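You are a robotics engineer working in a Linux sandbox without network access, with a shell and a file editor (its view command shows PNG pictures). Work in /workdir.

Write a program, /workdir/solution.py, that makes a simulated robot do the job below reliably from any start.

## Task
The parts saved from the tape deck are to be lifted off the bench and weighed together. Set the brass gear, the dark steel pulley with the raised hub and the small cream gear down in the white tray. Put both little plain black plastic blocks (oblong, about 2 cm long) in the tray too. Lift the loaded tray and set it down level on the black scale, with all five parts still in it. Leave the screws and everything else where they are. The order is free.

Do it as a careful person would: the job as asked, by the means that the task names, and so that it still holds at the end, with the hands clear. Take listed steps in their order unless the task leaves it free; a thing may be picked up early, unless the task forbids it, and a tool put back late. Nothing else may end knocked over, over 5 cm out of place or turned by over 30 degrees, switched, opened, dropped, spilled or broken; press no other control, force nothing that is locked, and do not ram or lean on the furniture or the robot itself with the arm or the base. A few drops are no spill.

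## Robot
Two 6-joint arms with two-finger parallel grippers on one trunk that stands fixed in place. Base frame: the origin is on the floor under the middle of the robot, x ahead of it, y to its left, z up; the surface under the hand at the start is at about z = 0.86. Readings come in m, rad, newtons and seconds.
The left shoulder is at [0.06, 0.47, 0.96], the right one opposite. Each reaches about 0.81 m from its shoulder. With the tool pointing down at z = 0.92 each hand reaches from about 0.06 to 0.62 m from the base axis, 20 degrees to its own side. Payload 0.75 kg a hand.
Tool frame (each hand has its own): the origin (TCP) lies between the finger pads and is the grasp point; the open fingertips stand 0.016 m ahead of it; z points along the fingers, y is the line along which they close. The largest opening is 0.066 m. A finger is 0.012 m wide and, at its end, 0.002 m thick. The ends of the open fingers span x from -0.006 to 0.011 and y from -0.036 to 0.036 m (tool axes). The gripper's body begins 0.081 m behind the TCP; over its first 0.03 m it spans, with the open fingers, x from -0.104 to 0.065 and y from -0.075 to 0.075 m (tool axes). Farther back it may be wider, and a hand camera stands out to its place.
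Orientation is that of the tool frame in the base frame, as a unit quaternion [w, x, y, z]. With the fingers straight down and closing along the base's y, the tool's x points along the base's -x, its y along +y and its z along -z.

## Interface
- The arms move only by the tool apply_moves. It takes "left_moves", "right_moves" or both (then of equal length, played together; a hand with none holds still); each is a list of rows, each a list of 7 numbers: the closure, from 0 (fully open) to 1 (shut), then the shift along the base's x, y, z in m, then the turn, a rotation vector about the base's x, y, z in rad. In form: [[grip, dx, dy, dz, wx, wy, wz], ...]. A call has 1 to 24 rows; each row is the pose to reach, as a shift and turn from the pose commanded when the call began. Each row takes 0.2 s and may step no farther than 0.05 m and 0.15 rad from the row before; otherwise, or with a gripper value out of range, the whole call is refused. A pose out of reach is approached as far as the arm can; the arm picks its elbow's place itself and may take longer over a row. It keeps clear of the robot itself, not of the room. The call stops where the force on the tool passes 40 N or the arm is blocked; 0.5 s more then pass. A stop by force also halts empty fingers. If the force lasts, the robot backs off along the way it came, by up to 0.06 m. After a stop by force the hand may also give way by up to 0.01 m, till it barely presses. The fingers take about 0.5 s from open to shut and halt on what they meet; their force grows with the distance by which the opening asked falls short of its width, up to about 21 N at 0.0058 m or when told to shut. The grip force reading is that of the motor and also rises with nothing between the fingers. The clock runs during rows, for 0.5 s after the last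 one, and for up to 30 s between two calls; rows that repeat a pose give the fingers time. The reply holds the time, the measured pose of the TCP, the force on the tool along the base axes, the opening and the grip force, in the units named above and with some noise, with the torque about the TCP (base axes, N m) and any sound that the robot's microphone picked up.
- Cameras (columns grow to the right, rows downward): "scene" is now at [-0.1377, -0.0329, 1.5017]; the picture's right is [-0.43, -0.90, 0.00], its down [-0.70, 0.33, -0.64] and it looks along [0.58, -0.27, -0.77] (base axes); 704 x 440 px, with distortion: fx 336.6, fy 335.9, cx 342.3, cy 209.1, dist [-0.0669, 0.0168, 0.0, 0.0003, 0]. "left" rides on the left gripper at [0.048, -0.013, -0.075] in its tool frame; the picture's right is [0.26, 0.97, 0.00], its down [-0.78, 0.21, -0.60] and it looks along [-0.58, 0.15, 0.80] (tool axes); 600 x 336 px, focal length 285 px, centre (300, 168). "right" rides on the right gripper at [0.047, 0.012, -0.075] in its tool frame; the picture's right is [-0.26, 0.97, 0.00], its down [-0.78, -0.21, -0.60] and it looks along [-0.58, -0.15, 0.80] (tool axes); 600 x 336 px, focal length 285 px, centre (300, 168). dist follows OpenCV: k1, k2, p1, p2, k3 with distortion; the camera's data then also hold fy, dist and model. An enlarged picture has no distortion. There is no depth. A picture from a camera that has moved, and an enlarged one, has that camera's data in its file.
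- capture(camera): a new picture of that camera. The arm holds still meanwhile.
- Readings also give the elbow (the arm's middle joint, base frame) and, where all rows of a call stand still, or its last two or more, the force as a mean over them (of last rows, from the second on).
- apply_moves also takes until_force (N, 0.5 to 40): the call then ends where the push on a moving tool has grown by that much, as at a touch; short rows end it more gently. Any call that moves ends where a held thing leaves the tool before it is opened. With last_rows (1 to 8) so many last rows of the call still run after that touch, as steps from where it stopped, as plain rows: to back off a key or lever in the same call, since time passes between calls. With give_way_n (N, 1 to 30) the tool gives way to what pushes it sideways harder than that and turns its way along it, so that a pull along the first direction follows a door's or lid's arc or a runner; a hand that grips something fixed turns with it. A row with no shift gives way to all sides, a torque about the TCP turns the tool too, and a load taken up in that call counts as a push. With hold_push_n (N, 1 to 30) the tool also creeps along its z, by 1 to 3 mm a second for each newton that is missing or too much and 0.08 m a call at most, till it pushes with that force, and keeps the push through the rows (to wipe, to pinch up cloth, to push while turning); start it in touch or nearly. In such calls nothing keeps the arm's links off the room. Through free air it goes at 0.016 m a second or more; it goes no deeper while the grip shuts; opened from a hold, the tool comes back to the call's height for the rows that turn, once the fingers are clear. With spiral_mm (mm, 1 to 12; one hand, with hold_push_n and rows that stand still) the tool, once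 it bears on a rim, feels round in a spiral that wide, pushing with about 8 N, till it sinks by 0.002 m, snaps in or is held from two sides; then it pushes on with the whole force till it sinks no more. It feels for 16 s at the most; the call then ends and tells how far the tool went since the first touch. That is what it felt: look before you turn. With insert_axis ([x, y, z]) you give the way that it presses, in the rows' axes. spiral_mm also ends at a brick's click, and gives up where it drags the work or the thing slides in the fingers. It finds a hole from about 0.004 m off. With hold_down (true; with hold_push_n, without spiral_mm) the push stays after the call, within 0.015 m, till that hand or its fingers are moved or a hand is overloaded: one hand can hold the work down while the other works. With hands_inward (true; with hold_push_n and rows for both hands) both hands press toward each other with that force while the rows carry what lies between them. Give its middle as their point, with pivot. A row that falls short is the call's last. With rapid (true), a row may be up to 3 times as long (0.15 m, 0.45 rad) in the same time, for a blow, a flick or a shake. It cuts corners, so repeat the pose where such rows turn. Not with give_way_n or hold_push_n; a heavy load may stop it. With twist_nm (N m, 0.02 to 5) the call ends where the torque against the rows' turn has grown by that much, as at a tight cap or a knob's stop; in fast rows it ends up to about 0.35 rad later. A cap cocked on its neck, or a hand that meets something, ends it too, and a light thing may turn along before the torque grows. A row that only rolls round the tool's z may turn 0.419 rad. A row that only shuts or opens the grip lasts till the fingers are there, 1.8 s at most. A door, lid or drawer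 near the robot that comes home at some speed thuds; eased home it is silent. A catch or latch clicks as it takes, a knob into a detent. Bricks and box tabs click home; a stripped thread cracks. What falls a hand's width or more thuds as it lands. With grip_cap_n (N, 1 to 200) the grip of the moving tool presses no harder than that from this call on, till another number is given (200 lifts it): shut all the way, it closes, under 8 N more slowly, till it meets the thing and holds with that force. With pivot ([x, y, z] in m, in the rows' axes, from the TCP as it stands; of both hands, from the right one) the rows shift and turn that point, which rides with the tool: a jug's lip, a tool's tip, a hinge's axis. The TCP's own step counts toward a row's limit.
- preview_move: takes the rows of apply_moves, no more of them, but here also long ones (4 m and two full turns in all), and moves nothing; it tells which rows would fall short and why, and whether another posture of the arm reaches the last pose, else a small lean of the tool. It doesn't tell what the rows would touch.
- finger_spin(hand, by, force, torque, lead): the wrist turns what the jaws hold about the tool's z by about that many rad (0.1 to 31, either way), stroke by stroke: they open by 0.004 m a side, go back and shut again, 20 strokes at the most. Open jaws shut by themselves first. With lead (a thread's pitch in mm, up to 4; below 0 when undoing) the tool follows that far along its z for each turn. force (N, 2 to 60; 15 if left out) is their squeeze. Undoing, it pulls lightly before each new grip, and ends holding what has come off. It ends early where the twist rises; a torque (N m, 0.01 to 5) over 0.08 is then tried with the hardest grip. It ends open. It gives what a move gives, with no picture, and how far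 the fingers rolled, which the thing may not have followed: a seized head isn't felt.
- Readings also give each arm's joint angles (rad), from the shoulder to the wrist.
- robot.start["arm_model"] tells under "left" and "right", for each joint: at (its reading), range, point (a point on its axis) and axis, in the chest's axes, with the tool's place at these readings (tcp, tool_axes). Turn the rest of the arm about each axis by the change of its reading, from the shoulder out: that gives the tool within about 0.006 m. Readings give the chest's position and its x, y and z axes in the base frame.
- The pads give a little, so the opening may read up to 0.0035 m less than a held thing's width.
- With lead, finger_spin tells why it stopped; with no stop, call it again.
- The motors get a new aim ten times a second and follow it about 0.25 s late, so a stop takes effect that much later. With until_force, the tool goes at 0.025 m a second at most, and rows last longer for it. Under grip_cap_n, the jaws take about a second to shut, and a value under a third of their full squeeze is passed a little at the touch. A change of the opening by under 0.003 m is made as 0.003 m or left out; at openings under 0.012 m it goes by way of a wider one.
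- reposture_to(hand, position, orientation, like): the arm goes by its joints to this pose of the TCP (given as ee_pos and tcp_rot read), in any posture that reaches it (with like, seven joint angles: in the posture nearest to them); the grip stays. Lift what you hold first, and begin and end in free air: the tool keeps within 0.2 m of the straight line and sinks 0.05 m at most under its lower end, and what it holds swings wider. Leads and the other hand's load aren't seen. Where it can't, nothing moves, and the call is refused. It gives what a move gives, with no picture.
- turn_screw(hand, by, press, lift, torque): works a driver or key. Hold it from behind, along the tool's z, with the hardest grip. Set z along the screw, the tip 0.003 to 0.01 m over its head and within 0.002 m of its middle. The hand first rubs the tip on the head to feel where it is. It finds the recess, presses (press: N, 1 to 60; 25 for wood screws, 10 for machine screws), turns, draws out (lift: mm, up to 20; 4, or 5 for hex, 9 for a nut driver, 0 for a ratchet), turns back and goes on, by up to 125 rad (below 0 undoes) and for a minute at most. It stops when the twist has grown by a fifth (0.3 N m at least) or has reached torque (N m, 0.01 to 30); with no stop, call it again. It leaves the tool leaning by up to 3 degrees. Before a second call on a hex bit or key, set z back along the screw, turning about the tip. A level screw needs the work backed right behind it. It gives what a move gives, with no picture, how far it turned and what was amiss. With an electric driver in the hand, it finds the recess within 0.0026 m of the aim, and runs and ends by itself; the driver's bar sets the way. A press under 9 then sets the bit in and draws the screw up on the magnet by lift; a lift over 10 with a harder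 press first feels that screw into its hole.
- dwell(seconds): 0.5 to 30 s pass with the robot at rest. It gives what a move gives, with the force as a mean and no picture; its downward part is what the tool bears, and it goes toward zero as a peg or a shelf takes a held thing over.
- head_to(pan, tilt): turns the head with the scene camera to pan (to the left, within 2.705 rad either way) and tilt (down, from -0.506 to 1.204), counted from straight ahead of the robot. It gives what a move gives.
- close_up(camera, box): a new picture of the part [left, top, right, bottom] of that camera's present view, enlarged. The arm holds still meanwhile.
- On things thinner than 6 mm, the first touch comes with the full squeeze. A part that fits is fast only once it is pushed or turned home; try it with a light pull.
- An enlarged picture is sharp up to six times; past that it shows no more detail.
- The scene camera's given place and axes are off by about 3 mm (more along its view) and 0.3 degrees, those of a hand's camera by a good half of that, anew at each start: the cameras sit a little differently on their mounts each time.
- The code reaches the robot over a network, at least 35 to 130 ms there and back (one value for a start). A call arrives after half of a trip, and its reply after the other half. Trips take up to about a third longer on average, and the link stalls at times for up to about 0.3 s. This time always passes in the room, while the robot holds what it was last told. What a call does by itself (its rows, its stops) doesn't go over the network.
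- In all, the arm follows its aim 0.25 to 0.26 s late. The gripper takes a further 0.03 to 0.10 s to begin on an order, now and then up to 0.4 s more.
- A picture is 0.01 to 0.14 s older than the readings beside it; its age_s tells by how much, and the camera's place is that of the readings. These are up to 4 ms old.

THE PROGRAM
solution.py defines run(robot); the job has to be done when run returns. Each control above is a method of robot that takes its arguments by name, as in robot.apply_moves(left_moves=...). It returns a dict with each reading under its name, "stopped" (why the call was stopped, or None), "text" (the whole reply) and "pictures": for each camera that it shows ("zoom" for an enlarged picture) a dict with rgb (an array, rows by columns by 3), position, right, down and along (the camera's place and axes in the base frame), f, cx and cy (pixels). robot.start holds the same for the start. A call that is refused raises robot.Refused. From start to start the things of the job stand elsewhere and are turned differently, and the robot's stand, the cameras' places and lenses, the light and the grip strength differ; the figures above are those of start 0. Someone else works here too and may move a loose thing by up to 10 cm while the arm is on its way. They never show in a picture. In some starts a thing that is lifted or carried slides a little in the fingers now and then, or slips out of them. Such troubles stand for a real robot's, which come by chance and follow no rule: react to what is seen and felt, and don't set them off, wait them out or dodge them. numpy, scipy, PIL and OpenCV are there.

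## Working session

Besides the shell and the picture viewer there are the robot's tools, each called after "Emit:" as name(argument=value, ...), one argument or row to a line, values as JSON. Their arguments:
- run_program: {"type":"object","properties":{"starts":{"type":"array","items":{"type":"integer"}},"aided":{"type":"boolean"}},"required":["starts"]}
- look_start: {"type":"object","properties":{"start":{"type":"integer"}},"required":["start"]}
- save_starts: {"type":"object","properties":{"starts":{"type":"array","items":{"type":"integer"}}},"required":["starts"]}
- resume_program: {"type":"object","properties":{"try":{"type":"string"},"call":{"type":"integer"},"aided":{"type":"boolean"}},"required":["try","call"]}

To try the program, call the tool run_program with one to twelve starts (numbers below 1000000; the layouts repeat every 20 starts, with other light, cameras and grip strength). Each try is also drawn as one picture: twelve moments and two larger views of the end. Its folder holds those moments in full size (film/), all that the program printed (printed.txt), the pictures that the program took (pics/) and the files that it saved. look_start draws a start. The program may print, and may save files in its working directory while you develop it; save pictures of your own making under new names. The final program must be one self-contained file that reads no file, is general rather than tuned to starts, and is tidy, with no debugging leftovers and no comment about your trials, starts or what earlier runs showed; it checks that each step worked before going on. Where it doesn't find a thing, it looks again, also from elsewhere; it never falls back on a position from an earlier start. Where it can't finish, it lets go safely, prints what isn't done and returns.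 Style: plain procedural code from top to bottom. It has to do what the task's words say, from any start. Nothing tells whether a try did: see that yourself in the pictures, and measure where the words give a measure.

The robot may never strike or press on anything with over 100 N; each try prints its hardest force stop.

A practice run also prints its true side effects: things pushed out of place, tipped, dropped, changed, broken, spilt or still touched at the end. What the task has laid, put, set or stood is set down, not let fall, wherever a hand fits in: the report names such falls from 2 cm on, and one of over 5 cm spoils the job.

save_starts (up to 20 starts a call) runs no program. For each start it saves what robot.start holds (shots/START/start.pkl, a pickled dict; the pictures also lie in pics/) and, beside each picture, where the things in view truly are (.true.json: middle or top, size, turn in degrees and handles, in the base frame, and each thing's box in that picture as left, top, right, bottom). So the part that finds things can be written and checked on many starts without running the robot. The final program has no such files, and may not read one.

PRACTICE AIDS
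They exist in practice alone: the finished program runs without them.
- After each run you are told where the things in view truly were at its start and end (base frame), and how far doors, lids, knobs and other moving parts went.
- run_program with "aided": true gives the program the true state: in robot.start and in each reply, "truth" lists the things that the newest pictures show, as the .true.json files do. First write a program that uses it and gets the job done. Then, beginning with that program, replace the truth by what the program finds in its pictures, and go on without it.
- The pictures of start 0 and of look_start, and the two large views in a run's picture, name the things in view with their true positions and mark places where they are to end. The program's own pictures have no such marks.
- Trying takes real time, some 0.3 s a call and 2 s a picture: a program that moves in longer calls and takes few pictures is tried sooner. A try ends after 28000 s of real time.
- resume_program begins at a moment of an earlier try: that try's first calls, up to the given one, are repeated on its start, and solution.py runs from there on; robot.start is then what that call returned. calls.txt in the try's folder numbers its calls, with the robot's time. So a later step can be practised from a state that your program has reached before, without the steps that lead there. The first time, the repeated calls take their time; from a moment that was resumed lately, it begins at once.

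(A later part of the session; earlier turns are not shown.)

```bash
cd /workdir; cat > /tmp/a.py <<'E'
import pickle,json,glob
import numpy as np
for i in range(20):
    s=pickle.load(open(f'shots/{i}/start.pkl','rb'))
    T={}
    for c in ['scene','left','right']:
        for t in json.load(open(f'shots/{i}/pics/000_{c}.true.json'))['things']:
            if 'centre' in t: T[(t['name'],tuple(t['centre']))]=t
    print('---',i,s['left_ee_pos'],s['right_ee_pos'],s['head pan, tilt'],s['pictures']['scene']['position'],s['chest position'],s['arm_model']['left']['point'][1])
    for k in sorted(T):
        t=T[k]
        if 'screw' in t['name']: continue
        print('  ',t['name'],t['centre'],t.get('size'),t.get('yaw'),t.get('tilt'),t.get('foot_top_z'))
E
python3 /tmp/a.py
```

```text
--- 0 [0.2686, 0.1091, 1.0618] [0.3245, -0.1426, 1.0611] [-0.443, 0.878] [-0.1377 -0.0329  1.5017] [0.0001, 0.0001, 0.96] [0.06, 0.47, 0.0]
   brass gear [0.381, 0.067, 0.866] [0.037, 0.037, 0.012] -96.0 0 [0.86, 0.872]
   catch block [0.482, -0.095, 0.864] [0.016, 0.012, 0.008] -100.0 0 [0.86, 0.868]
   catch block [0.633, -0.152, 0.864] [0.017, 0.009, 0.008] 29.0 0 [0.86, 0.868]
   drip tray [0.272, -0.016, 0.868] [0.17, 0.12, 0.016] 80.0 0 [0.86, 0.876]
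   drive pulley [0.297, 0.238, 0.867] [0.039, 0.039, 0.014] -94.0 0 [0.86, 0.874]
   nylon pinion [0.445, 0.074, 0.866] [0.026, 0.026, 0.013] -12.0 0 [0.86, 0.873]
   parts scale [0.324, -0.436, 0.869] [0.17, 0.22, 0.018] 176.0 0 [0.86, 0.878]
   parts scale tare button [0.274, -0.347, 0.879] None None None None
   wire basket [0.38, 0.3, 0.894] [0.115, 0.072, 0.067] -90.0 0 [0.86, 0.927]
--- 1 [0.3168, 0.1595, 1.0613] [0.3188, -0.1538, 1.061] [-0.349, 0.93] [-0.1376 -0.0251  1.4979] [0.0002, 0.0, 0.9601] [0.06, 0.47, 0.0]
   brass gear [0.31, 0.111, 0.866] [0.037, 0.037, 0.012] -105.0 0 [0.86, 0.872]
   catch block [0.423, 0.072, 0.864] [0.016, 0.012, 0.008] 33.0 0 [0.86, 0.868]
   catch block [0.605, -0.127, 0.864] [0.017, 0.009, 0.008] 126.0 0 [0.86, 0.868]
   drip tray [0.315, -0.078, 0.868] [0.17, 0.12, 0.016] 64.0 0 [0.86, 0.876]
   drive pulley [0.331, 0.198, 0.867] [0.039, 0.039, 0.014] -48.0 0 [0.86, 0.874]
   nylon pinion [0.414, 0.158, 0.866] [0.026, 0.026, 0.013] -29.0 0 [0.86, 0.873]
   parts scale [0.302, -0.329, 0.869] [0.17, 0.22, 0.018] 159.0 0 [0.86, 0.878]
   parts scale tare button [0.282, -0.229, 0.879] None None None None
   push rivet [0.524, -0.144, 0.863] [0.006, 0.006, 0.015] -37.0 104 [0.858, 0.868]
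   stripped tape transport [0.515, 0.05, 0.868] [0.08, 0.104, 0.016] -87.0 0 [0.86, 0.876]
   thin panel nut [0.539, -0.148, 0.861] [0.012, 0.01, 0.002] -72.0 0 [0.86, 0.862]
   wire basket [0.38, 0.35, 0.894] [0.115, 0.072, 0.067] -90.0 0 [0.86, 0.927]
--- 2 [0.2848, 0.0561, 1.09] [0.3129, -0.1664, 1.0884] [-0.171, 0.892] [-0.1322 -0.0129  1.5006] [0.0, 0.0001, 0.96] [0.06, 0.47, 0.0]
   brass gear [0.227, 0.067, 0.866] [0.037, 0.037, 0.012] 97.0 0 [0.86, 0.872]
   catch block [0.407, -0.064, 0.864] [0.016, 0.012, 0.008] 48.0 0 [0.86, 0.868]
   catch block [0.476, -0.164, 0.864] [0.017, 0.009, 0.008] 37.0 0 [0.86, 0.868]
   drip tray [0.275, -0.103, 0.868] [0.17, 0.12, 0.016] -178.0 0 [0.86, 0.876]
   drive pulley [0.313, 0.233, 0.867] [0.039, 0.039, 0.014] -157.0 0 [0.86, 0.874]
   joint yoke [0.569, -0.147, 0.867] None None None None
   nylon pinion [0.43, 0.105, 0.866] [0.026, 0.026, 0.013] 25.0 0 [0.86, 0.873]
   parts scale [0.288, -0.329, 0.869] [0.17, 0.22, 0.018] -25.0 0 [0.86, 0.878]
   parts scale tare button [0.301, -0.43, 0.879] None None None None
   stripped tape transport [0.515, 0.05, 0.868] [0.08, 0.104, 0.016] -87.0 0 [0.86, 0.876]
   thin panel nut [0.539, -0.148, 0.861] [0.012, 0.01, 0.002] -72.0 0 [0.86, 0.862]
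   universal joint [0.556, -0.141, 0.867] [0.009, 0.019, 0.014] 86.0 0 [0.86, 0.874]
--- 3 [0.3151, 0.1634, 1.107] [0.3141, -0.1648, 1.1171] [-0.194, 1.025] [-0.1402 -0.0131  1.491 ] [0.0001, 0.0001, 0.9601] [0.06, 0.47, 0.0]
   brass gear [0.225, 0.084, 0.866] [0.037, 0.037, 0.012] 123.0 0 [0.86, 0.872]
   catch block [0.413, 0.177, 0.864] [0.016, 0.012, 0.008] 161.0 0 [0.86, 0.868]
   catch block [0.445, -0.055, 0.864] [0.017, 0.009, 0.008] 106.0 0 [0.86, 0.868]
   drip tray [0.285, -0.058, 0.868] [0.17, 0.12, 0.016] -19.0 0 [0.86, 0.876]
   drive pulley [0.331, 0.113, 0.867] [0.039, 0.039, 0.014] 126.0 0 [0.86, 0.874]
   joint yoke [0.569, -0.097, 0.867] None None None None
   nylon pinion [0.409, 0.097, 0.866] [0.026, 0.026, 0.013] -120.0 0 [0.86, 0.873]
   parts scale [0.294, -0.288, 0.869] [0.17, 0.22, 0.018] -75.0 0 [0.86, 0.878]
   parts scale tare button [0.225, -0.363, 0.879] None None None None
   stripped tape transport [0.515, 0.1, 0.868] [0.08, 0.104, 0.016] -87.0 0 [0.86, 0.876]
   thin panel nut [0.539, -0.098, 0.861] [0.012, 0.01, 0.002] -72.0 0 [0.86, 0.862]
   universal joint [0.556, -0.091, 0.867] [0.009, 0.019, 0.014] 86.0 0 [0.86, 0.874]
   wire basket [0.38, 0.4, 0.894] [0.115, 0.072, 0.067] -90.0 0 [0.86, 0.927]
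--- 4 [0.3247, 0.1426, 1.0616] [0.356, -0.2199, 1.0619] [-0.452, 0.92] [-0.14   -0.0326  1.4986] [-0.0001, 0.0, 0.9601] [0.06, 0.47, 0.0]
   brass gear [0.358, 0.17, 0.866] [0.037, 0.037, 0.012] 148.0 0 [0.86, 0.872]
   catch block [0.399, -0.125, 0.864] [0.016, 0.012, 0.008] 47.0 0 [0.86, 0.868]
   drip tray [0.265, -0.084, 0.868] [0.17, 0.12, 0.016] -80.0 0 [0.86, 0.876]
   drive pulley [0.274, 0.163, 0.867] [0.039, 0.039, 0.014] -151.0 0 [0.86, 0.874]
   nylon pinion [0.4, 0.229, 0.866] [0.026, 0.026, 0.013] 155.0 0 [0.86, 0.873]
   parts scale [0.306, -0.395, 0.869] [0.17, 0.22, 0.018] 65.0 0 [0.86, 0.878]
   parts scale tare button [0.407, -0.382, 0.879] None None None None
   push rivet [0.524, -0.144, 0.863] [0.006, 0.006, 0.015] -37.0 104 [0.858, 0.868]
   stripped tape transport [0.515, 0.05, 0.868] [0.08, 0.104, 0.016] -87.0 0 [0.86, 0.876]
   thin panel nut [0.539, -0.148, 0.861] [0.012, 0.01, 0.002] -72.0 0 [0.86, 0.862]
   universal joint [0.556, -0.141, 0.867] [0.009, 0.019, 0.014] 86.0 0 [0.86, 0.874]
   wire basket [0.38, 0.35, 0.894] [0.115, 0.072, 0.067] -90.0 0 [0.86, 0.927]
--- 5 [0.2747, 0.0943, 1.0619] [0.323, -0.1461, 1.0619] [-0.033, 0.834] [-0.128  -0.0026  1.5052] [0.0, -0.0, 0.9601] [0.06, 0.47, 0.0]
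   brass gear [0.378, 0.143, 0.866] [0.037, 0.037, 0.012] 30.0 0 [0.86, 0.872]
   catch block [0.405, -0.008, 0.864] [0.016, 0.012, 0.008] 151.0 0 [0.86, 0.868]
   catch block [0.639, -0.166, 0.864] [0.017, 0.009, 0.008] -63.0 0 [0.86, 0.868]
   channel bracket [0.559, -0.031, 0.864] [0.034, 0.029, 0.008] -81.0 0 [0.86, 0.868]
   drip tray [0.281, -0.037, 0.868] [0.17, 0.12, 0.016] -10.0 0 [0.86, 0.876]
   drive pulley [0.373, 0.208, 0.867] [0.039, 0.039, 0.014] 149.0 0 [0.86, 0.874]
   joint yoke [0.569, -0.147, 0.867] None None None None
   nylon pinion [0.44, 0.137, 0.866] [0.026, 0.026, 0.013] 139.0 0 [0.86, 0.873]
   parts scale [0.332, -0.32, 0.869] [0.17, 0.22, 0.018] 2.0 0 [0.86, 0.878]
   stripped tape transport [0.515, 0.05, 0.868] [0.08, 0.104, 0.016] -87.0 0 [0.86, 0.876]
   thin panel nut [0.568, -0.114, 0.861] [0.012, 0.01, 0.002] -46.0 0 [0.86, 0.862]
   universal joint [0.556, -0.141, 0.867] [0.009, 0.019, 0.014] 86.0 0 [0.86, 0.874]
--- 6 [0.2713, 0.1037, 1.0618] [0.317, -0.1585, 1.0617] [-0.127, 1.011] [-0.1385 -0.0088  1.4921] [0.0001, 0.0001, 0.96] [0.06, 0.47, 0.0]
   brass gear [0.396, 0.167, 0.866] [0.037, 0.037, 0.012] 137.0 0 [0.86, 0.872]
   catch block [0.419, -0.149, 0.864] [0.016, 0.012, 0.008] -54.0 0 [0.86, 0.868]
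   catch block [0.608, -0.111, 0.864] [0.017, 0.009, 0.008] 17.0 0 [0.86, 0.868]
   drip tray [0.264, -0.047, 0.868] [0.17, 0.12, 0.016] -180.0 0 [0.86, 0.876]
   drive pulley [0.266, 0.251, 0.867] [0.039, 0.039, 0.014] -122.0 0 [0.86, 0.874]
   joint yoke [0.569, -0.147, 0.867] None None None None
   nylon pinion [0.338, 0.234, 0.866] [0.026, 0.026, 0.013] 106.0 0 [0.86, 0.873]
   parts scale [0.273, -0.405, 0.869] [0.17, 0.22, 0.018] -177.0 0 [0.86, 0.878]
   parts scale tare button [0.213, -0.322, 0.879] None None None None
   thin panel nut [0.539, -0.148, 0.861] [0.012, 0.01, 0.002] -72.0 0 [0.86, 0.862]
   universal joint [0.556, -0.141, 0.867] [0.009, 0.019, 0.014] 86.0 0 [0.86, 0.874]
--- 7 [0.2801, 0.0745, 1.0614] [0.3079, -0.1755, 1.0899] [-0.169, 0.873] [-0.1311 -0.013   1.5021] [0.0, -0.0, 0.9599] [0.06, 0.47, 0.0]
   brass gear [0.261, 0.229, 0.866] [0.037, 0.037, 0.012] 52.0 0 [0.86, 0.872]
   catch block [0.419, 0.05, 0.864] [0.016, 0.012, 0.008] 141.0 0 [0.86, 0.868]
   catch block [0.458, -0.136, 0.864] [0.017, 0.009, 0.008] 102.0 0 [0.86, 0.868]
   drip tray [0.279, -0.071, 0.868] [0.17, 0.12, 0.016] 151.0 0 [0.86, 0.876]
   drive pulley [0.337, 0.224, 0.867] [0.039, 0.039, 0.014] -36.0 0 [0.86, 0.874]
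   joint yoke [0.569, -0.147, 0.867] None None None None
   nylon pinion [0.427, -0.011, 0.866] [0.026, 0.026, 0.013] 171.0 0 [0.86, 0.873]
   parts scale [0.29, -0.352, 0.869] [0.17, 0.22, 0.018] 15.0 0 [0.86, 0.878]
   parts scale tare button [0.365, -0.421, 0.879] None None None None
   stripped tape transport [0.515, 0.05, 0.868] [0.08, 0.104, 0.016] -87.0 0 [0.86, 0.876]
   thin panel nut [0.539, -0.148, 0.861] [0.012, 0.01, 0.002] -72.0 0 [0.86, 0.862]
   universal joint [0.556, -0.141, 0.867] [0.009, 0.019, 0.014] 86.0 0 [0.86, 0.874]
--- 8 [0.2877, 0.0391, 1.0613] [0.3488, -0.2303, 1.0619] [-0.511, 0.815] [-0.1373 -0.0392  1.5068] [0.0001, -0.0002, 0.9601] [0.06, 0.47, 0.0]
   brass gear [0.308, 0.187, 0.866] [0.037, 0.037, 0.012] -22.0 0 [0.86, 0.872]
   catch block [0.309, -0.034, 0.864] [0.016, 0.012, 0.008] 127.0 0 [0.86, 0.868]
   catch block [0.608, -0.157, 0.864] [0.017, 0.009, 0.008] -36.0 0 [0.86, 0.868]
   drip tray [0.346, -0.161, 0.868] [0.17, 0.12, 0.016] -172.0 0 [0.86, 0.876]
   drive pulley [0.364, 0.035, 0.867] [0.039, 0.039, 0.014] 130.0 0 [0.86, 0.874]
   nylon pinion [0.387, 0.142, 0.866] [0.026, 0.026, 0.013] -65.0 0 [0.86, 0.873]
   parts scale [0.306, -0.425, 0.869] [0.17, 0.22, 0.018] 69.0 0 [0.86, 0.878]
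   parts scale tare button [0.406, -0.405, 0.879] None None None None
   push rivet [0.524, -0.194, 0.863] [0.006, 0.006, 0.015] -37.0 104 [0.858, 0.868]
   thin panel nut [0.539, -0.198, 0.861] [0.012, 0.01, 0.002] -72.0 0 [0.86, 0.862]
   universal joint [0.556, -0.191, 0.867] [0.009, 0.019, 0.014] 86.0 0 [0.86, 0.874]
--- 9 [0.2808, 0.0741, 1.0614] [0.2844, -0.2119, 1.1317] [-0.199, 0.956] [-0.1362 -0.0143  1.4958] [0.0001, -0.0001, 0.9599] [0.06, 0.47, 0.0]
   brass gear [0.381, 0.116, 0.866] [0.037, 0.037, 0.012] -43.0 0 [0.86, 0.872]
   catch block [0.434, -0.104, 0.864] [0.017, 0.009, 0.008] 108.0 0 [0.86, 0.868]
   catch block [0.471, -0.196, 0.864] [0.016, 0.012, 0.008] -117.0 0 [0.86, 0.868]
   channel bracket [0.559, -0.081, 0.864] [0.034, 0.029, 0.008] -81.0 0 [0.86, 0.868]
   drip tray [0.286, -0.104, 0.868] [0.17, 0.12, 0.016] -66.0 0 [0.86, 0.876]
   drive pulley [0.233, 0.078, 0.867] [0.039, 0.039, 0.014] -66.0 0 [0.86, 0.874]
   joint yoke [0.569, -0.197, 0.867] None None None None
   nylon pinion [0.495, 0.077, 0.866] [0.026, 0.026, 0.013] 151.0 0 [0.86, 0.873]
   parts scale [0.317, -0.47, 0.869] [0.17, 0.22, 0.018] -77.0 0 [0.86, 0.878]
   roller bracket [0.594, -0.228, 0.865] [0.047, 0.036, 0.001] -90.0 0 [0.864, 0.866]
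   sponge [0.51, 0.28, 0.876] None None None None
   stripped tape transport [0.515, 0.0, 0.868] [0.08, 0.104, 0.016] -87.0 0 [0.86, 0.876]
   universal joint [0.556, -0.191, 0.867] [0.009, 0.019, 0.014] 86.0 0 [0.86, 0.874]
   wire basket [0.38, 0.3, 0.894] [0.115, 0.072, 0.067] -90.0 0 [0.86, 0.927]
--- 10 [0.3229, 0.1462, 1.0614] [0.3115, -0.17, 1.1014] [-0.342, 0.813] [-0.1316 -0.0268  1.5069] [0.0, 0.0001, 0.9601] [0.06, 0.47, 0.0]
   brass gear [0.289, 0.081, 0.866] [0.037, 0.037, 0.012] -73.0 0 [0.86, 0.872]
   catch block [0.489, -0.136, 0.864] [0.017, 0.009, 0.008] 130.0 0 [0.86, 0.868]
   channel bracket [0.559, -0.031, 0.864] [0.034, 0.029, 0.008] -81.0 0 [0.86, 0.868]
   drip tray [0.281, -0.103, 0.868] [0.17, 0.12, 0.016] 153.0 0 [0.86, 0.876]
   drive pulley [0.35, 0.225, 0.867] [0.039, 0.039, 0.014] -93.0 0 [0.86, 0.874]
   joint yoke [0.569, -0.147, 0.867] None None None None
   nylon pinion [0.406, 0.13, 0.866] [0.026, 0.026, 0.013] -179.0 0 [0.86, 0.873]
   parts scale [0.345, -0.336, 0.869] [0.17, 0.22, 0.018] 180.0 0 [0.86, 0.878]
   parts scale tare button [0.29, -0.25, 0.879] None None None None
   sponge [0.51, 0.33, 0.876] None None None None
   stripped tape transport [0.515, 0.05, 0.868] [0.08, 0.104, 0.016] -87.0 0 [0.86, 0.876]
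   universal joint [0.556, -0.141, 0.867] [0.009, 0.019, 0.014] 86.0 0 [0.86, 0.874]
   wire basket [0.38, 0.35, 0.894] [0.115, 0.072, 0.067] -90.0 0 [0.86, 0.927]
--- 11 [0.2844, 0.0597, 1.0609] [0.3589, -0.215, 1.0623] [-0.543, 0.869] [-0.1409 -0.0399  1.5025] [0.0001, -0.0001, 0.9598] [0.06, 0.47, 0.0]
   brass gear [0.258, 0.11, 0.866] [0.037, 0.037, 0.012] 12.0 0 [0.86, 0.872]
   catch block [0.398, -0.062, 0.864] [0.016, 0.012, 0.008] 135.0 0 [0.86, 0.868]
   catch block [0.434, -0.082, 0.864] [0.017, 0.009, 0.008] -99.0 0 [0.86, 0.868]
   drip tray [0.277, -0.097, 0.868] [0.17, 0.12, 0.016] -84.0 0 [0.86, 0.876]
   drive pulley [0.394, 0.178, 0.867] [0.039, 0.039, 0.014] -176.0 0 [0.86, 0.874]
   joint yoke [0.569, -0.147, 0.867] None None None None
   nylon pinion [0.465, 0.174, 0.866] [0.026, 0.026, 0.013] 27.0 0 [0.86, 0.873]
   parts scale [0.313, -0.424, 0.869] [0.17, 0.22, 0.018] -11.0 0 [0.86, 0.878]
   push rivet [0.524, -0.144, 0.863] [0.006, 0.006, 0.015] -37.0 104 [0.858, 0.868]
   thin panel nut [0.539, -0.148, 0.861] [0.012, 0.01, 0.002] -72.0 0 [0.86, 0.862]
   universal joint [0.556, -0.141, 0.867] [0.009, 0.019, 0.014] 86.0 0 [0.86, 0.874]
--- 12 [0.3224, 0.147, 1.0613] [0.2998, -0.1892, 1.137] [-0.236, 0.885] [-0.1328 -0.0179  1.5012] [0.0, 0.0, 0.9598] [0.06, 0.47, 0.0]
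   brass gear [0.253, 0.136, 0.866] [0.037, 0.037, 0.012] -129.0 0 [0.86, 0.872]
   catch block [0.324, 0.05, 0.864] [0.016, 0.012, 0.008] 128.0 0 [0.86, 0.868]
   catch block [0.453, -0.102, 0.864] [0.017, 0.009, 0.008] 140.0 0 [0.86, 0.868]
   channel bracket [0.559, -0.031, 0.864] [0.034, 0.029, 0.008] -81.0 0 [0.86, 0.868]
   drip tray [0.303, -0.093, 0.868] [0.17, 0.12, 0.016] -169.0 0 [0.86, 0.876]
   drive pulley [0.375, 0.182, 0.867] [0.039, 0.039, 0.014] -54.0 0 [0.86, 0.874]
   joint yoke [0.569, -0.147, 0.867] None None None None
   nylon pinion [0.394, 0.116, 0.866] [0.026, 0.026, 0.013] -9.0 0 [0.86, 0.873]
   parts scale [0.331, -0.404, 0.869] [0.17, 0.22, 0.018] -9.0 0 [0.86, 0.878]
   sponge [0.51, 0.33, 0.876] None None None None
   stripped tape transport [0.515, 0.05, 0.868] [0.08, 0.104, 0.016] -87.0 0 [0.86, 0.876]
   universal joint [0.556, -0.141, 0.867] [0.009, 0.019, 0.014] 86.0 0 [0.86, 0.874]
   wire basket [0.38, 0.35, 0.894] [0.115, 0.072, 0.067] -90.0 0 [0.86, 0.927]
--- 13 [0.3248, 0.1425, 1.0621] [0.272, -0.1003, 1.0611] [-0.216, 0.86] [-0.1311 -0.0166  1.5032] [0.0, 0.0, 0.9599] [0.06, 0.47, 0.0]
   brass gear [0.419, 0.265, 0.866] [0.037, 0.037, 0.012] 52.0 0 [0.86, 0.872]
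   catch block [0.445, 0.088, 0.864] [0.016, 0.012, 0.008] -173.0 0 [0.86, 0.868]
   catch block [0.527, 0.008, 0.864] [0.017, 0.009, 0.008] -92.0 0 [0.86, 0.868]
   channel bracket [0.609, 0.019, 0.864] [0.034, 0.029, 0.008] -81.0 0 [0.86, 0.868]
   drip tray [0.358, -0.044, 0.868] [0.17, 0.12, 0.016] -109.0 0 [0.86, 0.876]
   drive pulley [0.298, 0.239, 0.867] [0.039, 0.039, 0.014] -6.0 0 [0.86, 0.874]
   nylon pinion [0.559, 0.174, 0.866] [0.026, 0.026, 0.013] 156.0 0 [0.86, 0.873]
   parts scale [0.354, -0.339, 0.869] [0.17, 0.22, 0.018] -69.0 0 [0.86, 0.878]
   parts scale tare button [0.294, -0.422, 0.879] None None None None
   sponge [0.56, 0.38, 0.876] None None None None
   stripped tape transport [0.565, 0.1, 0.868] [0.08, 0.104, 0.016] -87.0 0 [0.86, 0.876]
   universal joint [0.606, -0.091, 0.867] [0.009, 0.019, 0.014] 86.0 0 [0.86, 0.874]
   wire basket [0.43, 0.4, 0.894] [0.115, 0.072, 0.067] -90.0 0 [0.86, 0.927]
--- 14 [0.3407, 0.2439, 1.1025] [0.2737, -0.0965, 1.0615] [-0.152, 1.023] [-0.1396 -0.0103  1.4912] [-0.0002, -0.0001, 0.9601] [0.06, 0.47, 0.0]
   brass gear [0.337, 0.136, 0.866] [0.037, 0.037, 0.012] 177.0 0 [0.86, 0.872]
   catch block [0.421, 0.163, 0.864] [0.016, 0.012, 0.008] -174.0 0 [0.86, 0.868]
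   catch block [0.515, -0.016, 0.864] [0.017, 0.009, 0.008] 171.0 0 [0.86, 0.868]
   drip tray [0.335, -0.034, 0.868] [0.17, 0.12, 0.016] 65.0 0 [0.86, 0.876]
   drive pulley [0.284, 0.306, 0.867] [0.039, 0.039, 0.014] 157.0 0 [0.86, 0.874]
   joint yoke [0.619, -0.097, 0.867] None None None None
   nylon pinion [0.531, 0.196, 0.866] [0.026, 0.026, 0.013] -115.0 0 [0.86, 0.873]
   parts scale [0.37, -0.297, 0.869] [0.17, 0.22, 0.018] -173.0 0 [0.86, 0.878]
   parts scale tare button [0.305, -0.218, 0.879] None None None None
   sponge [0.56, 0.38, 0.876] None None None None
   stripped tape transport [0.565, 0.1, 0.868] [0.08, 0.104, 0.016] -87.0 0 [0.86, 0.876]
   universal joint [0.606, -0.091, 0.867] [0.009, 0.019, 0.014] 86.0 0 [0.86, 0.874]
   wire basket [0.43, 0.4, 0.894] [0.115, 0.072, 0.067] -90.0 0 [0.86, 0.927]
--- 15 [0.2755, 0.0913, 1.0617] [0.3203, -0.1507, 1.0618] [-0.194, 0.822] [-0.1289 -0.0153  1.5061] [-0.0002, 0.0002, 0.9601] [0.06, 0.47, 0.0]
   brass gear [0.238, 0.184, 0.866] [0.037, 0.037, 0.012] 171.0 0 [0.86, 0.872]
   catch block [0.408, -0.016, 0.864] [0.016, 0.012, 0.008] 52.0 0 [0.86, 0.868]
   catch block [0.605, -0.132, 0.864] [0.017, 0.009, 0.008] -160.0 0 [0.86, 0.868]
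   drip tray [0.299, -0.138, 0.868] [0.17, 0.12, 0.016] 109.0 0 [0.86, 0.876]
   drive pulley [0.328, 0.217, 0.867] [0.039, 0.039, 0.014] 151.0 0 [0.86, 0.874]
   nylon pinion [0.266, 0.105, 0.866] [0.026, 0.026, 0.013] 79.0 0 [0.86, 0.873]
   parts scale [0.32, -0.363, 0.869] [0.17, 0.22, 0.018] 1.0 0 [0.86, 0.878]
   push rivet [0.524, -0.144, 0.863] [0.006, 0.006, 0.015] -37.0 104 [0.858, 0.868]
   thin panel nut [0.539, -0.148, 0.861] [0.012, 0.01, 0.002] -72.0 0 [0.86, 0.862]
   universal joint [0.556, -0.141, 0.867] [0.009, 0.019, 0.014] 86.0 0 [0.86, 0.874]
--- 16 [0.3172, 0.159, 1.0621] [0.3229, -0.146, 1.0618] [-0.293, 0.749] [-0.1276 -0.024   1.512 ] [0.0, -0.0001, 0.9601] [0.06, 0.47, 0.0]
   brass gear [0.395, 0.042, 0.866] [0.037, 0.037, 0.012] -113.0 0 [0.86, 0.872]
   catch block [0.422, 0.14, 0.864] [0.016, 0.012, 0.008] 176.0 0 [0.86, 0.868]
   catch block [0.537, -0.106, 0.864] [0.017, 0.009, 0.008] 175.0 0 [0.86, 0.868]
   drip tray [0.396, -0.088, 0.868] [0.17, 0.12, 0.016] -172.0 0 [0.86, 0.876]
   drive pulley [0.318, 0.235, 0.867] [0.039, 0.039, 0.014] 135.0 0 [0.86, 0.874]
   nylon pinion [0.539, 0.233, 0.866] [0.026, 0.026, 0.013] -155.0 0 [0.86, 0.873]
   parts scale [0.346, -0.323, 0.869] [0.17, 0.22, 0.018] -108.0 0 [0.86, 0.878]
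   parts scale tare button [0.247, -0.349, 0.879] None None None None
   stripped tape transport [0.565, 0.1, 0.868] [0.08, 0.104, 0.016] -87.0 0 [0.86, 0.876]
   thin panel nut [0.589, -0.098, 0.861] [0.012, 0.01, 0.002] -72.0 0 [0.86, 0.862]
   universal joint [0.606, -0.091, 0.867] [0.009, 0.019, 0.014] 86.0 0 [0.86, 0.874]
   wire basket [0.43, 0.4, 0.894] [0.115, 0.072, 0.067] -90.0 0 [0.86, 0.927]
--- 17 [0.2681, 0.1123, 1.1041] [0.2804, -0.0755, 1.0611] [-0.284, 1.002] [-0.1403 -0.0195  1.4927] [-0.0, 0.0, 0.9599] [0.06, 0.47, 0.0]
   brass gear [0.219, 0.185, 0.866] [0.037, 0.037, 0.012] -157.0 0 [0.86, 0.872]
   catch block [0.356, 0.142, 0.864] [0.016, 0.012, 0.008] 149.0 0 [0.86, 0.868]
   catch block [0.479, 0.027, 0.864] [0.017, 0.009, 0.008] -20.0 0 [0.86, 0.868]
   channel bracket [0.559, 0.019, 0.864] [0.034, 0.029, 0.008] -81.0 0 [0.86, 0.868]
   drip tray [0.308, -0.091, 0.868] [0.17, 0.12, 0.016] -86.0 0 [0.86, 0.876]
   drive pulley [0.381, 0.198, 0.867] [0.039, 0.039, 0.014] 171.0 0 [0.86, 0.874]
   joint yoke [0.569, -0.097, 0.867] None None None None
   nylon pinion [0.406, 0.096, 0.866] [0.026, 0.026, 0.013] -138.0 0 [0.86, 0.873]
   parts scale [0.31, -0.327, 0.869] [0.17, 0.22, 0.018] -15.0 0 [0.86, 0.878]
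   roller bracket [0.594, -0.128, 0.865] [0.047, 0.036, 0.001] -90.0 0 [0.864, 0.866]
   stripped tape transport [0.515, 0.1, 0.868] [0.08, 0.104, 0.016] -87.0 0 [0.86, 0.876]
   thin panel nut [0.568, -0.065, 0.861] [0.012, 0.01, 0.002] -46.0 0 [0.86, 0.862]
   universal joint [0.556, -0.091, 0.867] [0.009, 0.019, 0.014] 86.0 0 [0.86, 0.874]
--- 18 [0.2687, 0.1111, 1.0609] [0.2726, -0.0991, 1.0611] [-0.284, 0.974] [-0.1386 -0.02    1.4946] [-0.0, 0.0001, 0.9602] [0.06, 0.47, 0.0]
   brass gear [0.324, 0.211, 0.866] [0.037, 0.037, 0.012] 78.0 0 [0.86, 0.872]
   catch block [0.482, -0.039, 0.864] [0.016, 0.012, 0.008] 12.0 0 [0.86, 0.868]
   catch block [0.549, -0.152, 0.864] [0.017, 0.009, 0.008] 90.0 0 [0.86, 0.868]
   channel bracket [0.609, 0.019, 0.864] [0.034, 0.029, 0.008] -81.0 0 [0.86, 0.868]
   drip tray [0.362, -0.034, 0.868] [0.17, 0.12, 0.016] -76.0 0 [0.86, 0.876]
   drive pulley [0.454, 0.285, 0.867] [0.039, 0.039, 0.014] 172.0 0 [0.86, 0.874]
   joint yoke [0.619, -0.097, 0.867] None None None None
   nylon pinion [0.509, 0.189, 0.866] [0.026, 0.026, 0.013] -8.0 0 [0.86, 0.873]
   parts scale [0.36, -0.312, 0.869] [0.17, 0.22, 0.018] 137.0 0 [0.86, 0.878]
   parts scale tare button [0.378, -0.211, 0.879] None None None None
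   stripped tape transport [0.565, 0.1, 0.868] [0.08, 0.104, 0.016] -87.0 0 [0.86, 0.876]
   universal joint [0.606, -0.091, 0.867] [0.009, 0.019, 0.014] 86.0 0 [0.86, 0.874]
   wire basket [0.43, 0.4, 0.894] [0.115, 0.072, 0.067] -90.0 0 [0.86, 0.927]
--- 19 [0.2706, 0.1057, 1.0864] [0.316, -0.1587, 1.0614] [-0.332, 1.045] [-0.1439 -0.0217  1.4896] [0.0001, -0.0002, 0.96] [0.06, 0.47, 0.0]
   brass gear [0.381, 0.132, 0.866] [0.037, 0.037, 0.012] -170.0 0 [0.86, 0.872]
   catch block [0.536, -0.121, 0.864] [0.016, 0.012, 0.008] -168.0 0 [0.86, 0.868]
   channel bracket [0.609, -0.031, 0.864] [0.034, 0.029, 0.008] -81.0 0 [0.86, 0.868]
   drip tray [0.379, -0.091, 0.868] [0.17, 0.12, 0.016] 176.0 0 [0.86, 0.876]
   drive pulley [0.502, 0.152, 0.867] [0.039, 0.039, 0.014] -68.0 0 [0.86, 0.874]
   joint yoke [0.619, -0.147, 0.867] None None None None
   nylon pinion [0.29, 0.105, 0.866] [0.026, 0.026, 0.013] 115.0 0 [0.86, 0.873]
   parts scale [0.39, -0.316, 0.869] [0.17, 0.22, 0.018] 9.0 0 [0.86, 0.878]
   parts scale tare button [0.458, -0.393, 0.879] None None None None
   roller bracket [0.644, -0.178, 0.865] [0.047, 0.036, 0.001] -90.0 0 [0.864, 0.866]
   stripped tape transport [0.565, 0.05, 0.868] [0.08, 0.104, 0.016] -87.0 0 [0.86, 0.876]
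   universal joint [0.606, -0.141, 0.867] [0.009, 0.019, 0.014] 86.0 0 [0.86, 0.874]
   wire basket [0.43, 0.35, 0.894] [0.115, 0.072, 0.067] -90.0 0 [0.86, 0.927]
```

```bash
cd /workdir; cat > /tmp/m.py <<'E'
import pickle,cv2,numpy as np
for g in range(5):
    ims=[]
    for i in range(g*4,g*4+4):
        s=pickle.load(open(f'shots/{i}/start.pkl','rb'))
        im=s['pictures']['scene']['rgb'][:,:,::-1].copy()
        cv2.putText(im,str(i),(10,30),0,1,(0,255,0),2)
        ims.append(im)
    cv2.imwrite(f'/tmp/sc{g}.png',np.vstack([np.hstack(ims[:2]),np.hstack(ims[2:])]))
E
python3 /tmp/m.py
```

```text
(no output)
```

View /tmp/sc0.png

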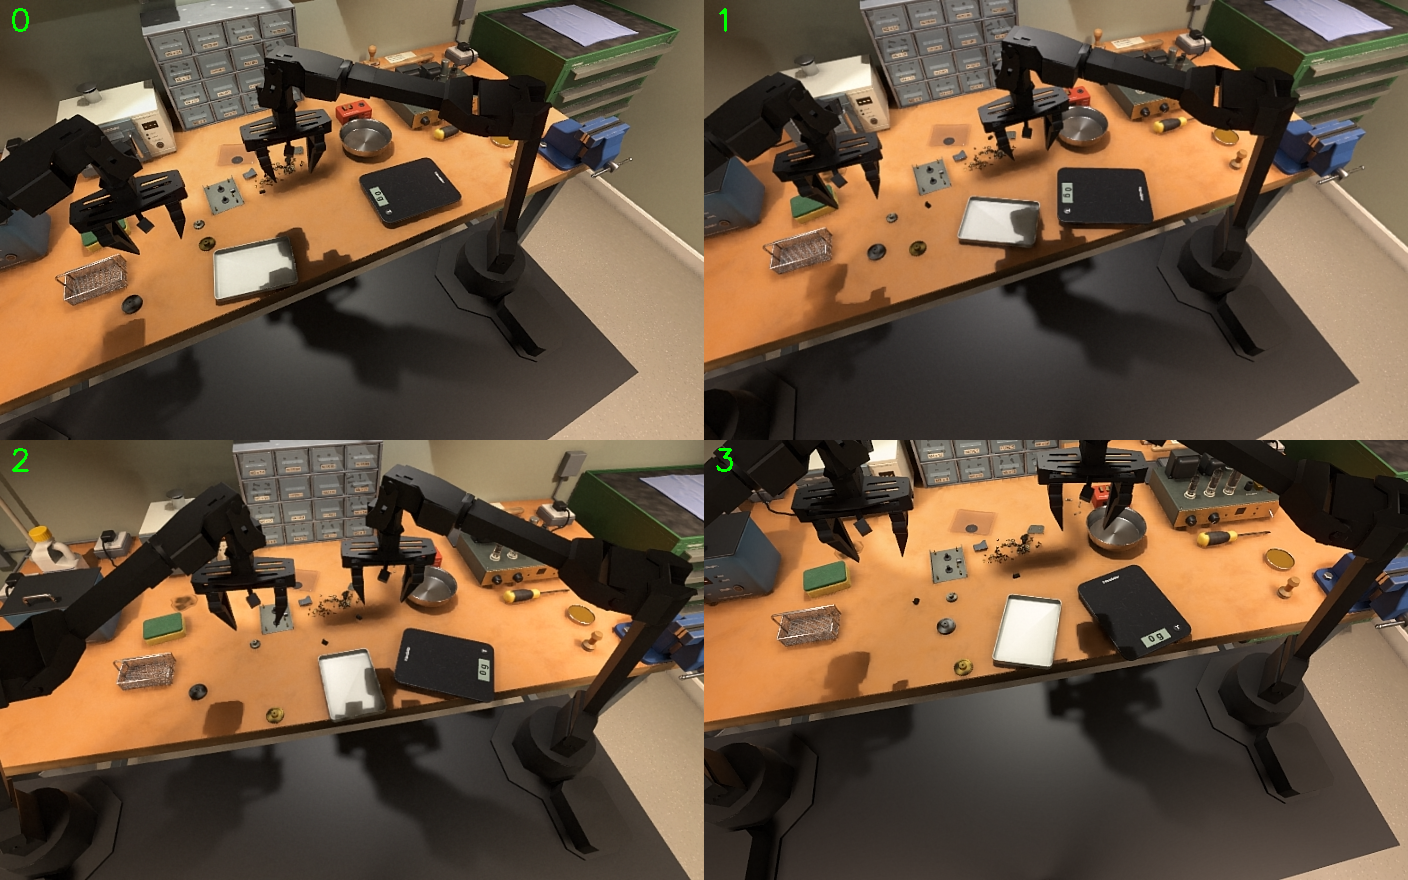

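View /tmp/sc3.png

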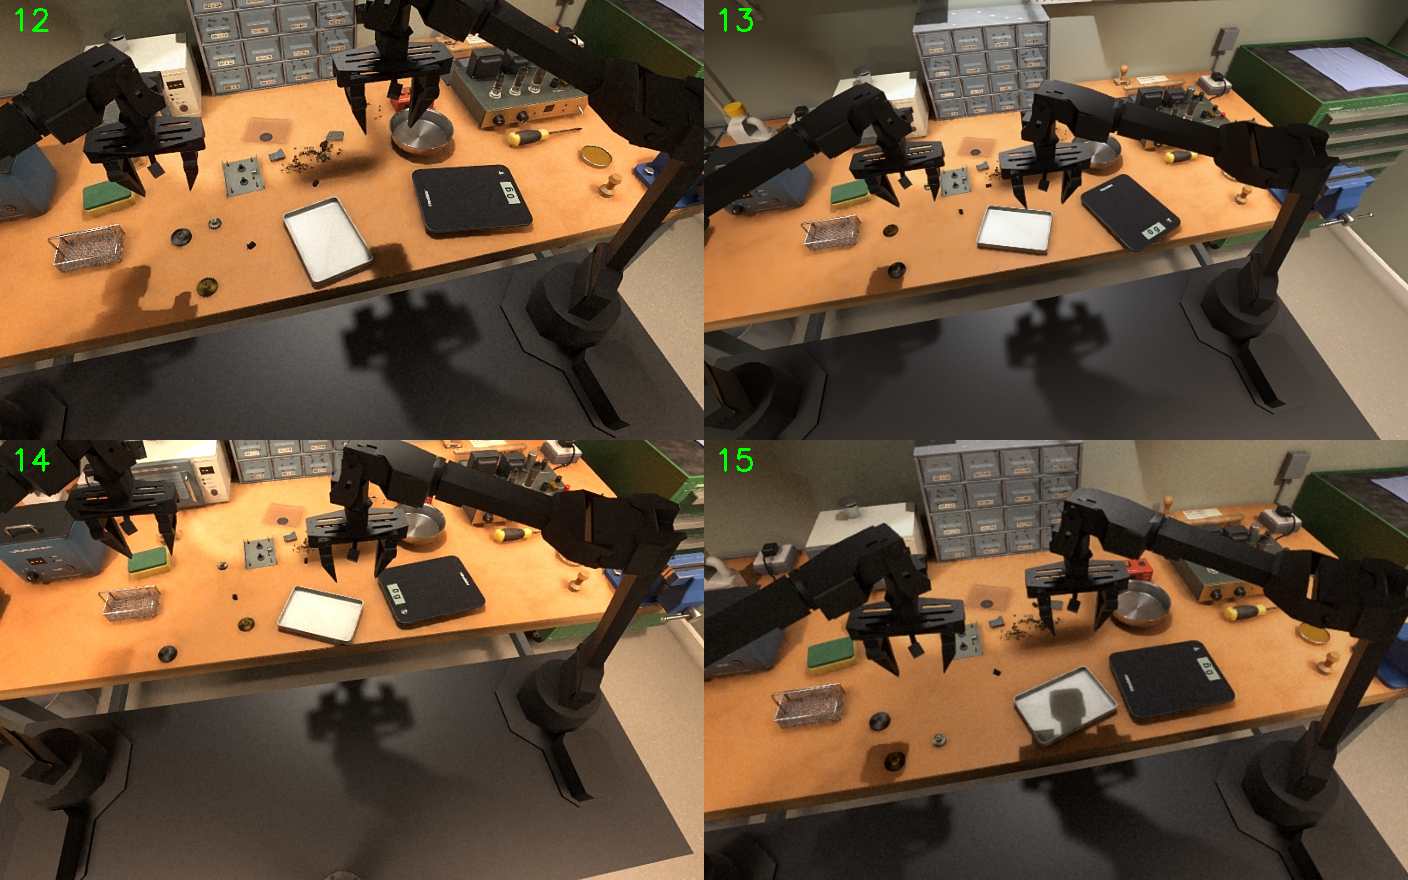

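```bash
cd /workdir; cat > solution.py <<'E'
import numpy as np, pickle
from scipy.spatial.transform import Rotation as Rot
def run(robot):
    s=robot.start
    print([m for m in dir(robot) if not m.startswith('_')])
    print(s.get('truth'))
    def rows(d,n): return [[0]+list(np.array(d)*(i+1)/n)+[0,0,0] for i in range(n)]
    l=np.array([0.28,0.42,1.12])-s['left_ee_pos']; r=np.array([0.33,-0.56,1.12])-s['right_ee_pos']
    o=robot.apply_moves(left_moves=rows(l,12),right_moves=rows(r,12))
    print(o['text']); print(o.keys(), o['pictures'].keys())
    o=robot.head_to(pan=-0.1,tilt=0.9); print(o['text']); print(o['pictures'].keys())
    o=robot.capture(camera='scene'); print(o['text'])
    p=o['pictures']['scene']
    def proj(P):
        d=np.array(P)-p['position']; z=d@p['along']
        return p['cx']+p['f']*(d@p['right'])/z, p['cy']+p['f']*(d@p['down'])/z
    for P,w in [((0.56,-0.15,0.86),117),((0.40,0.1,0.86),117),((0.272,-0.016,0.86),160),((0.324,-0.436,0.87),176),((0.3,0.24,0.86),117),((0.56,-0.15,0.86),60),((0.45,0,0.86),234)]:
        u,v=proj(P)
        o=robot.close_up(camera='scene',box=[int(u-w/2),int(v-w*0.3125),int(u+w/2),int(v+w*0.3125)])
        z=o['pictures']['zoom']; print(o['text'][:300],{a:(b if a!='rgb' else b.shape) for a,b in z.items()})
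E
```

```text
(no output)
```

Emit:
run_program(
  starts=[0],
  aided=true,
)

```text
start 0: the program ran to its end; ended at 6 s after 10 calls; force stops 0; side effects: none; picture: runs/002_start0/film.png
truly, at the start (base frame, m): brass gear middle [0.381, 0.067, 0.866], turned -96.0 degrees; drip tray top [0.272, -0.016, 0.863], turned 80.0 degrees; drive pulley middle [0.297, 0.238, 0.867], turned -94.0 degrees; nylon pinion middle [0.445, 0.074, 0.866], turned -12.0 degrees; catch block middle [0.633, -0.152, 0.864], turned 29.0 degrees; drip tray middle [0.272, -0.016, 0.868], turned 80.0 degrees; catch block middle [0.482, -0.095, 0.864], turned -100.0 degrees; parts scale middle [0.324, -0.436, 0.869], turned 176.0 degrees; parts scale tare button middle [0.274, -0.347, 0.879], slid to -0.0 (shut 0.0, open 0.002); 3.5 x 10 mm tapping screw middle [0.517, -0.129, 0.862], turned 167.0 degrees; 2.5 x 6 mm flange screw middle [0.515, -0.11, 0.863], turned -97.0 degrees; wire basket middle [0.38, 0.3, 0.894], turned -90.0 degrees; 4.5 x 6 mm washer screw middle [0.547, -0.167, 0.866], turned -127.0 degrees; 3.5 x 4 mm flange screw middle [0.548, -0.153, 0.864], turned -90.0 degrees; 5 x 6 mm washer screw middle [0.553, -0.158, 0.865], turned -167.0 degrees; 4 x 8 mm tapping screw middle [0.556, -0.145, 0.862], turned 127.0 degrees
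truly, at the end (base frame, m): brass gear middle [0.381, 0.067, 0.866], turned -96.0 degrees; drip tray top [0.272, -0.016, 0.863], turned 80.0 degrees; drive pulley middle [0.297, 0.238, 0.867], turned -94.0 degrees; nylon pinion middle [0.445, 0.074, 0.866], turned -12.0 degrees; catch block middle [0.633, -0.152, 0.864], turned 29.0 degrees; drip tray middle [0.272, -0.016, 0.868], turned 80.0 degrees; catch block middle [0.482, -0.095, 0.864], turned -100.0 degrees; parts scale middle [0.324, -0.436, 0.869], turned 176.0 degrees; wire basket middle [0.38, 0.3, 0.894], turned -90.0 degrees; input selector middle [0.525, -0.62, 0.891], turned to -55.0 degrees (shut -55.0, open 55.0); bath start key middle [0.498, 0.465, 0.901], slid to -0.0 (shut 0.0, open 0.002); input valve middle [0.585, -0.63, 0.954], turned -90.0 degrees; felt oil applicator middle [0.28, -0.76, 0.886], turned -90.0 degrees; bath lid middle [0.568, 0.51, 0.992], turned to -0.0 degrees (shut 0.0, open 100.0); driver valve middle [0.585, -0.685, 0.96], turned -90.0 degrees; volume knob middle [0.525, -0.685, 0.891], turned to -135.0 degrees (shut -135.0, open 135.0)
truly, parts that move: parts scale tare button slides from 0 (shut) to 2 (open) mm: -0 at the start, -0 to -0 on the way, -0 at the end; input selector turns from -55 (shut) to 55 (open) degrees: -55 at the start, -55 to -55 on the way, -55 at the end; bath start key slides from 0 (shut) to 2 (open) mm: -0 at the start, -0 to -0 on the way, -0 at the end; bath lid turns from 0 (shut) to 100 (open) degrees: -0 at the start, -0 to -0 on the way, -0 at the end; volume knob turns from -135 (shut) to 135 (open) degrees: -135 at the start, -135 to -135 on the way, -135 at the end
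5.0, -10.9]
right_moment: [-0.19, -0.39, -0.05]
right_finger_gap: 0.066
right_gripper_force: 0.0
right_joint angles: [-0.328, -0.223, 0.0, 1.6, 0.002, 1.772, -0.326]
right_elbow: [0.0521, -0.467, 1.2659]
chest position: [0.0001, 0.0001, 0.96]
chest axes: [[1.0, 0.0, 0.0], [0.0, 1.0, 0.0], [0.0, 0.0, 1.0]]
head pan, tilt: [-0.101, 0.902]
dict_keys([])
taken
5.89 times; it has an f, cx and cy of its own {'position': array([-0.1319, -0.0076,  1.4999]), 'right': array([-0.1009, -0.9949,  0.    ]), 'down': array([-0.7807,  0.0792, -0.6199]), 'along': array([ 0.6167, -0.0625, -0.7847]), 'f': 1981.1, 'cx': 202.1, 'cy': 554.1, 'age_s': 0.046, 'rgb': (442, 704, 3)}
5.95 times; it has an f, cx and cy of its own {'position': array([-0.1319, -0.0076,  1.4999]), 'right': array([-0.1009, -0.9949,  0.    ]), 'down': array([-0.7807,  0.0792, -0.6199]), 'along': array([ 0.6167, -0.0625, -0.7847]), 'f': 2003.4, 'cx': 747.4, 'cy': 248.4, 'age_s': 0.043, 'rgb': (442, 704, 3)}
4.36 times; it has an f, cx and cy of its own {'position': array([-0.1319, -0.0076,  1.4999]), 'right': array([-0.1009, -0.9949,  0.    ]), 'down': array([-0.7807,  0.0792, -0.6199]), 'along': array([ 0.6167, -0.0625, -0.7847]), 'f': 1468.6, 'cx': 419.8, 'cy': 61.9, 'age_s': 0.026, 'rgb': (442, 704, 3)}
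3.82 times; it has an f, cx and cy of its own {'position': array([-0.1319, -0.0076,  1.4999]), 'right': array([-0.1009, -0.9949,  0.    ]), 'down': array([-0.7807,  0.0792, -0.6199]), 'along': array([ 0.6167, -0.0625, -0.7847]), 'f': 1285.3, 'cx': -270.7, 'cy': 221.0, 'age_s': 0.032, 'rgb': (442, 704, 3)}
5.81 times; it has an f, cx and cy of its own {'position': array([-0.1319, -0.0076,  1.4999]), 'right': array([-0.1009, -0.9949,  0.    ]), 'down': array([-0.7807,  0.0792, -0.6199]), 'along': array([ 0.6167, -0.0625, -0.7847]), 'f': 1954.2, 'cx': 1119.1, 'cy': 12.9, 'age_s': 0.038, 'rgb': (442, 704, 3)}
11.48 times; it has an f, cx and cy of its own {'position': array([-0.1319, -0.0076,  1.4999]), 'right': array([-0.1009, -0.9949,  0.    ]), 'down': array([-0.7807,  0.0792, -0.6199]), 'along': array([ 0.6167, -0.0625, -0.7847]), 'f': 3864.5, 'cx': 55.4, 'cy': 868.6, 'age_s': 0.045, 'rgb': (442, 704, 3)}
2.97 times; it has an f, cx and cy of its own {'position': array([-0.1319, -0.0076,  1.4999]), 'right': array([-0.1009, -0.9949,  0.    ]), 'down': array([-0.7807,  0.0792, -0.6199]), 'along': array([ 0.6167, -0.0625, -0.7847]), 'f': 998.3, 'cx': 432.4, 'cy': 290.9, 'age_s': 0.028, 'rgb': (442, 704, 3)}
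```

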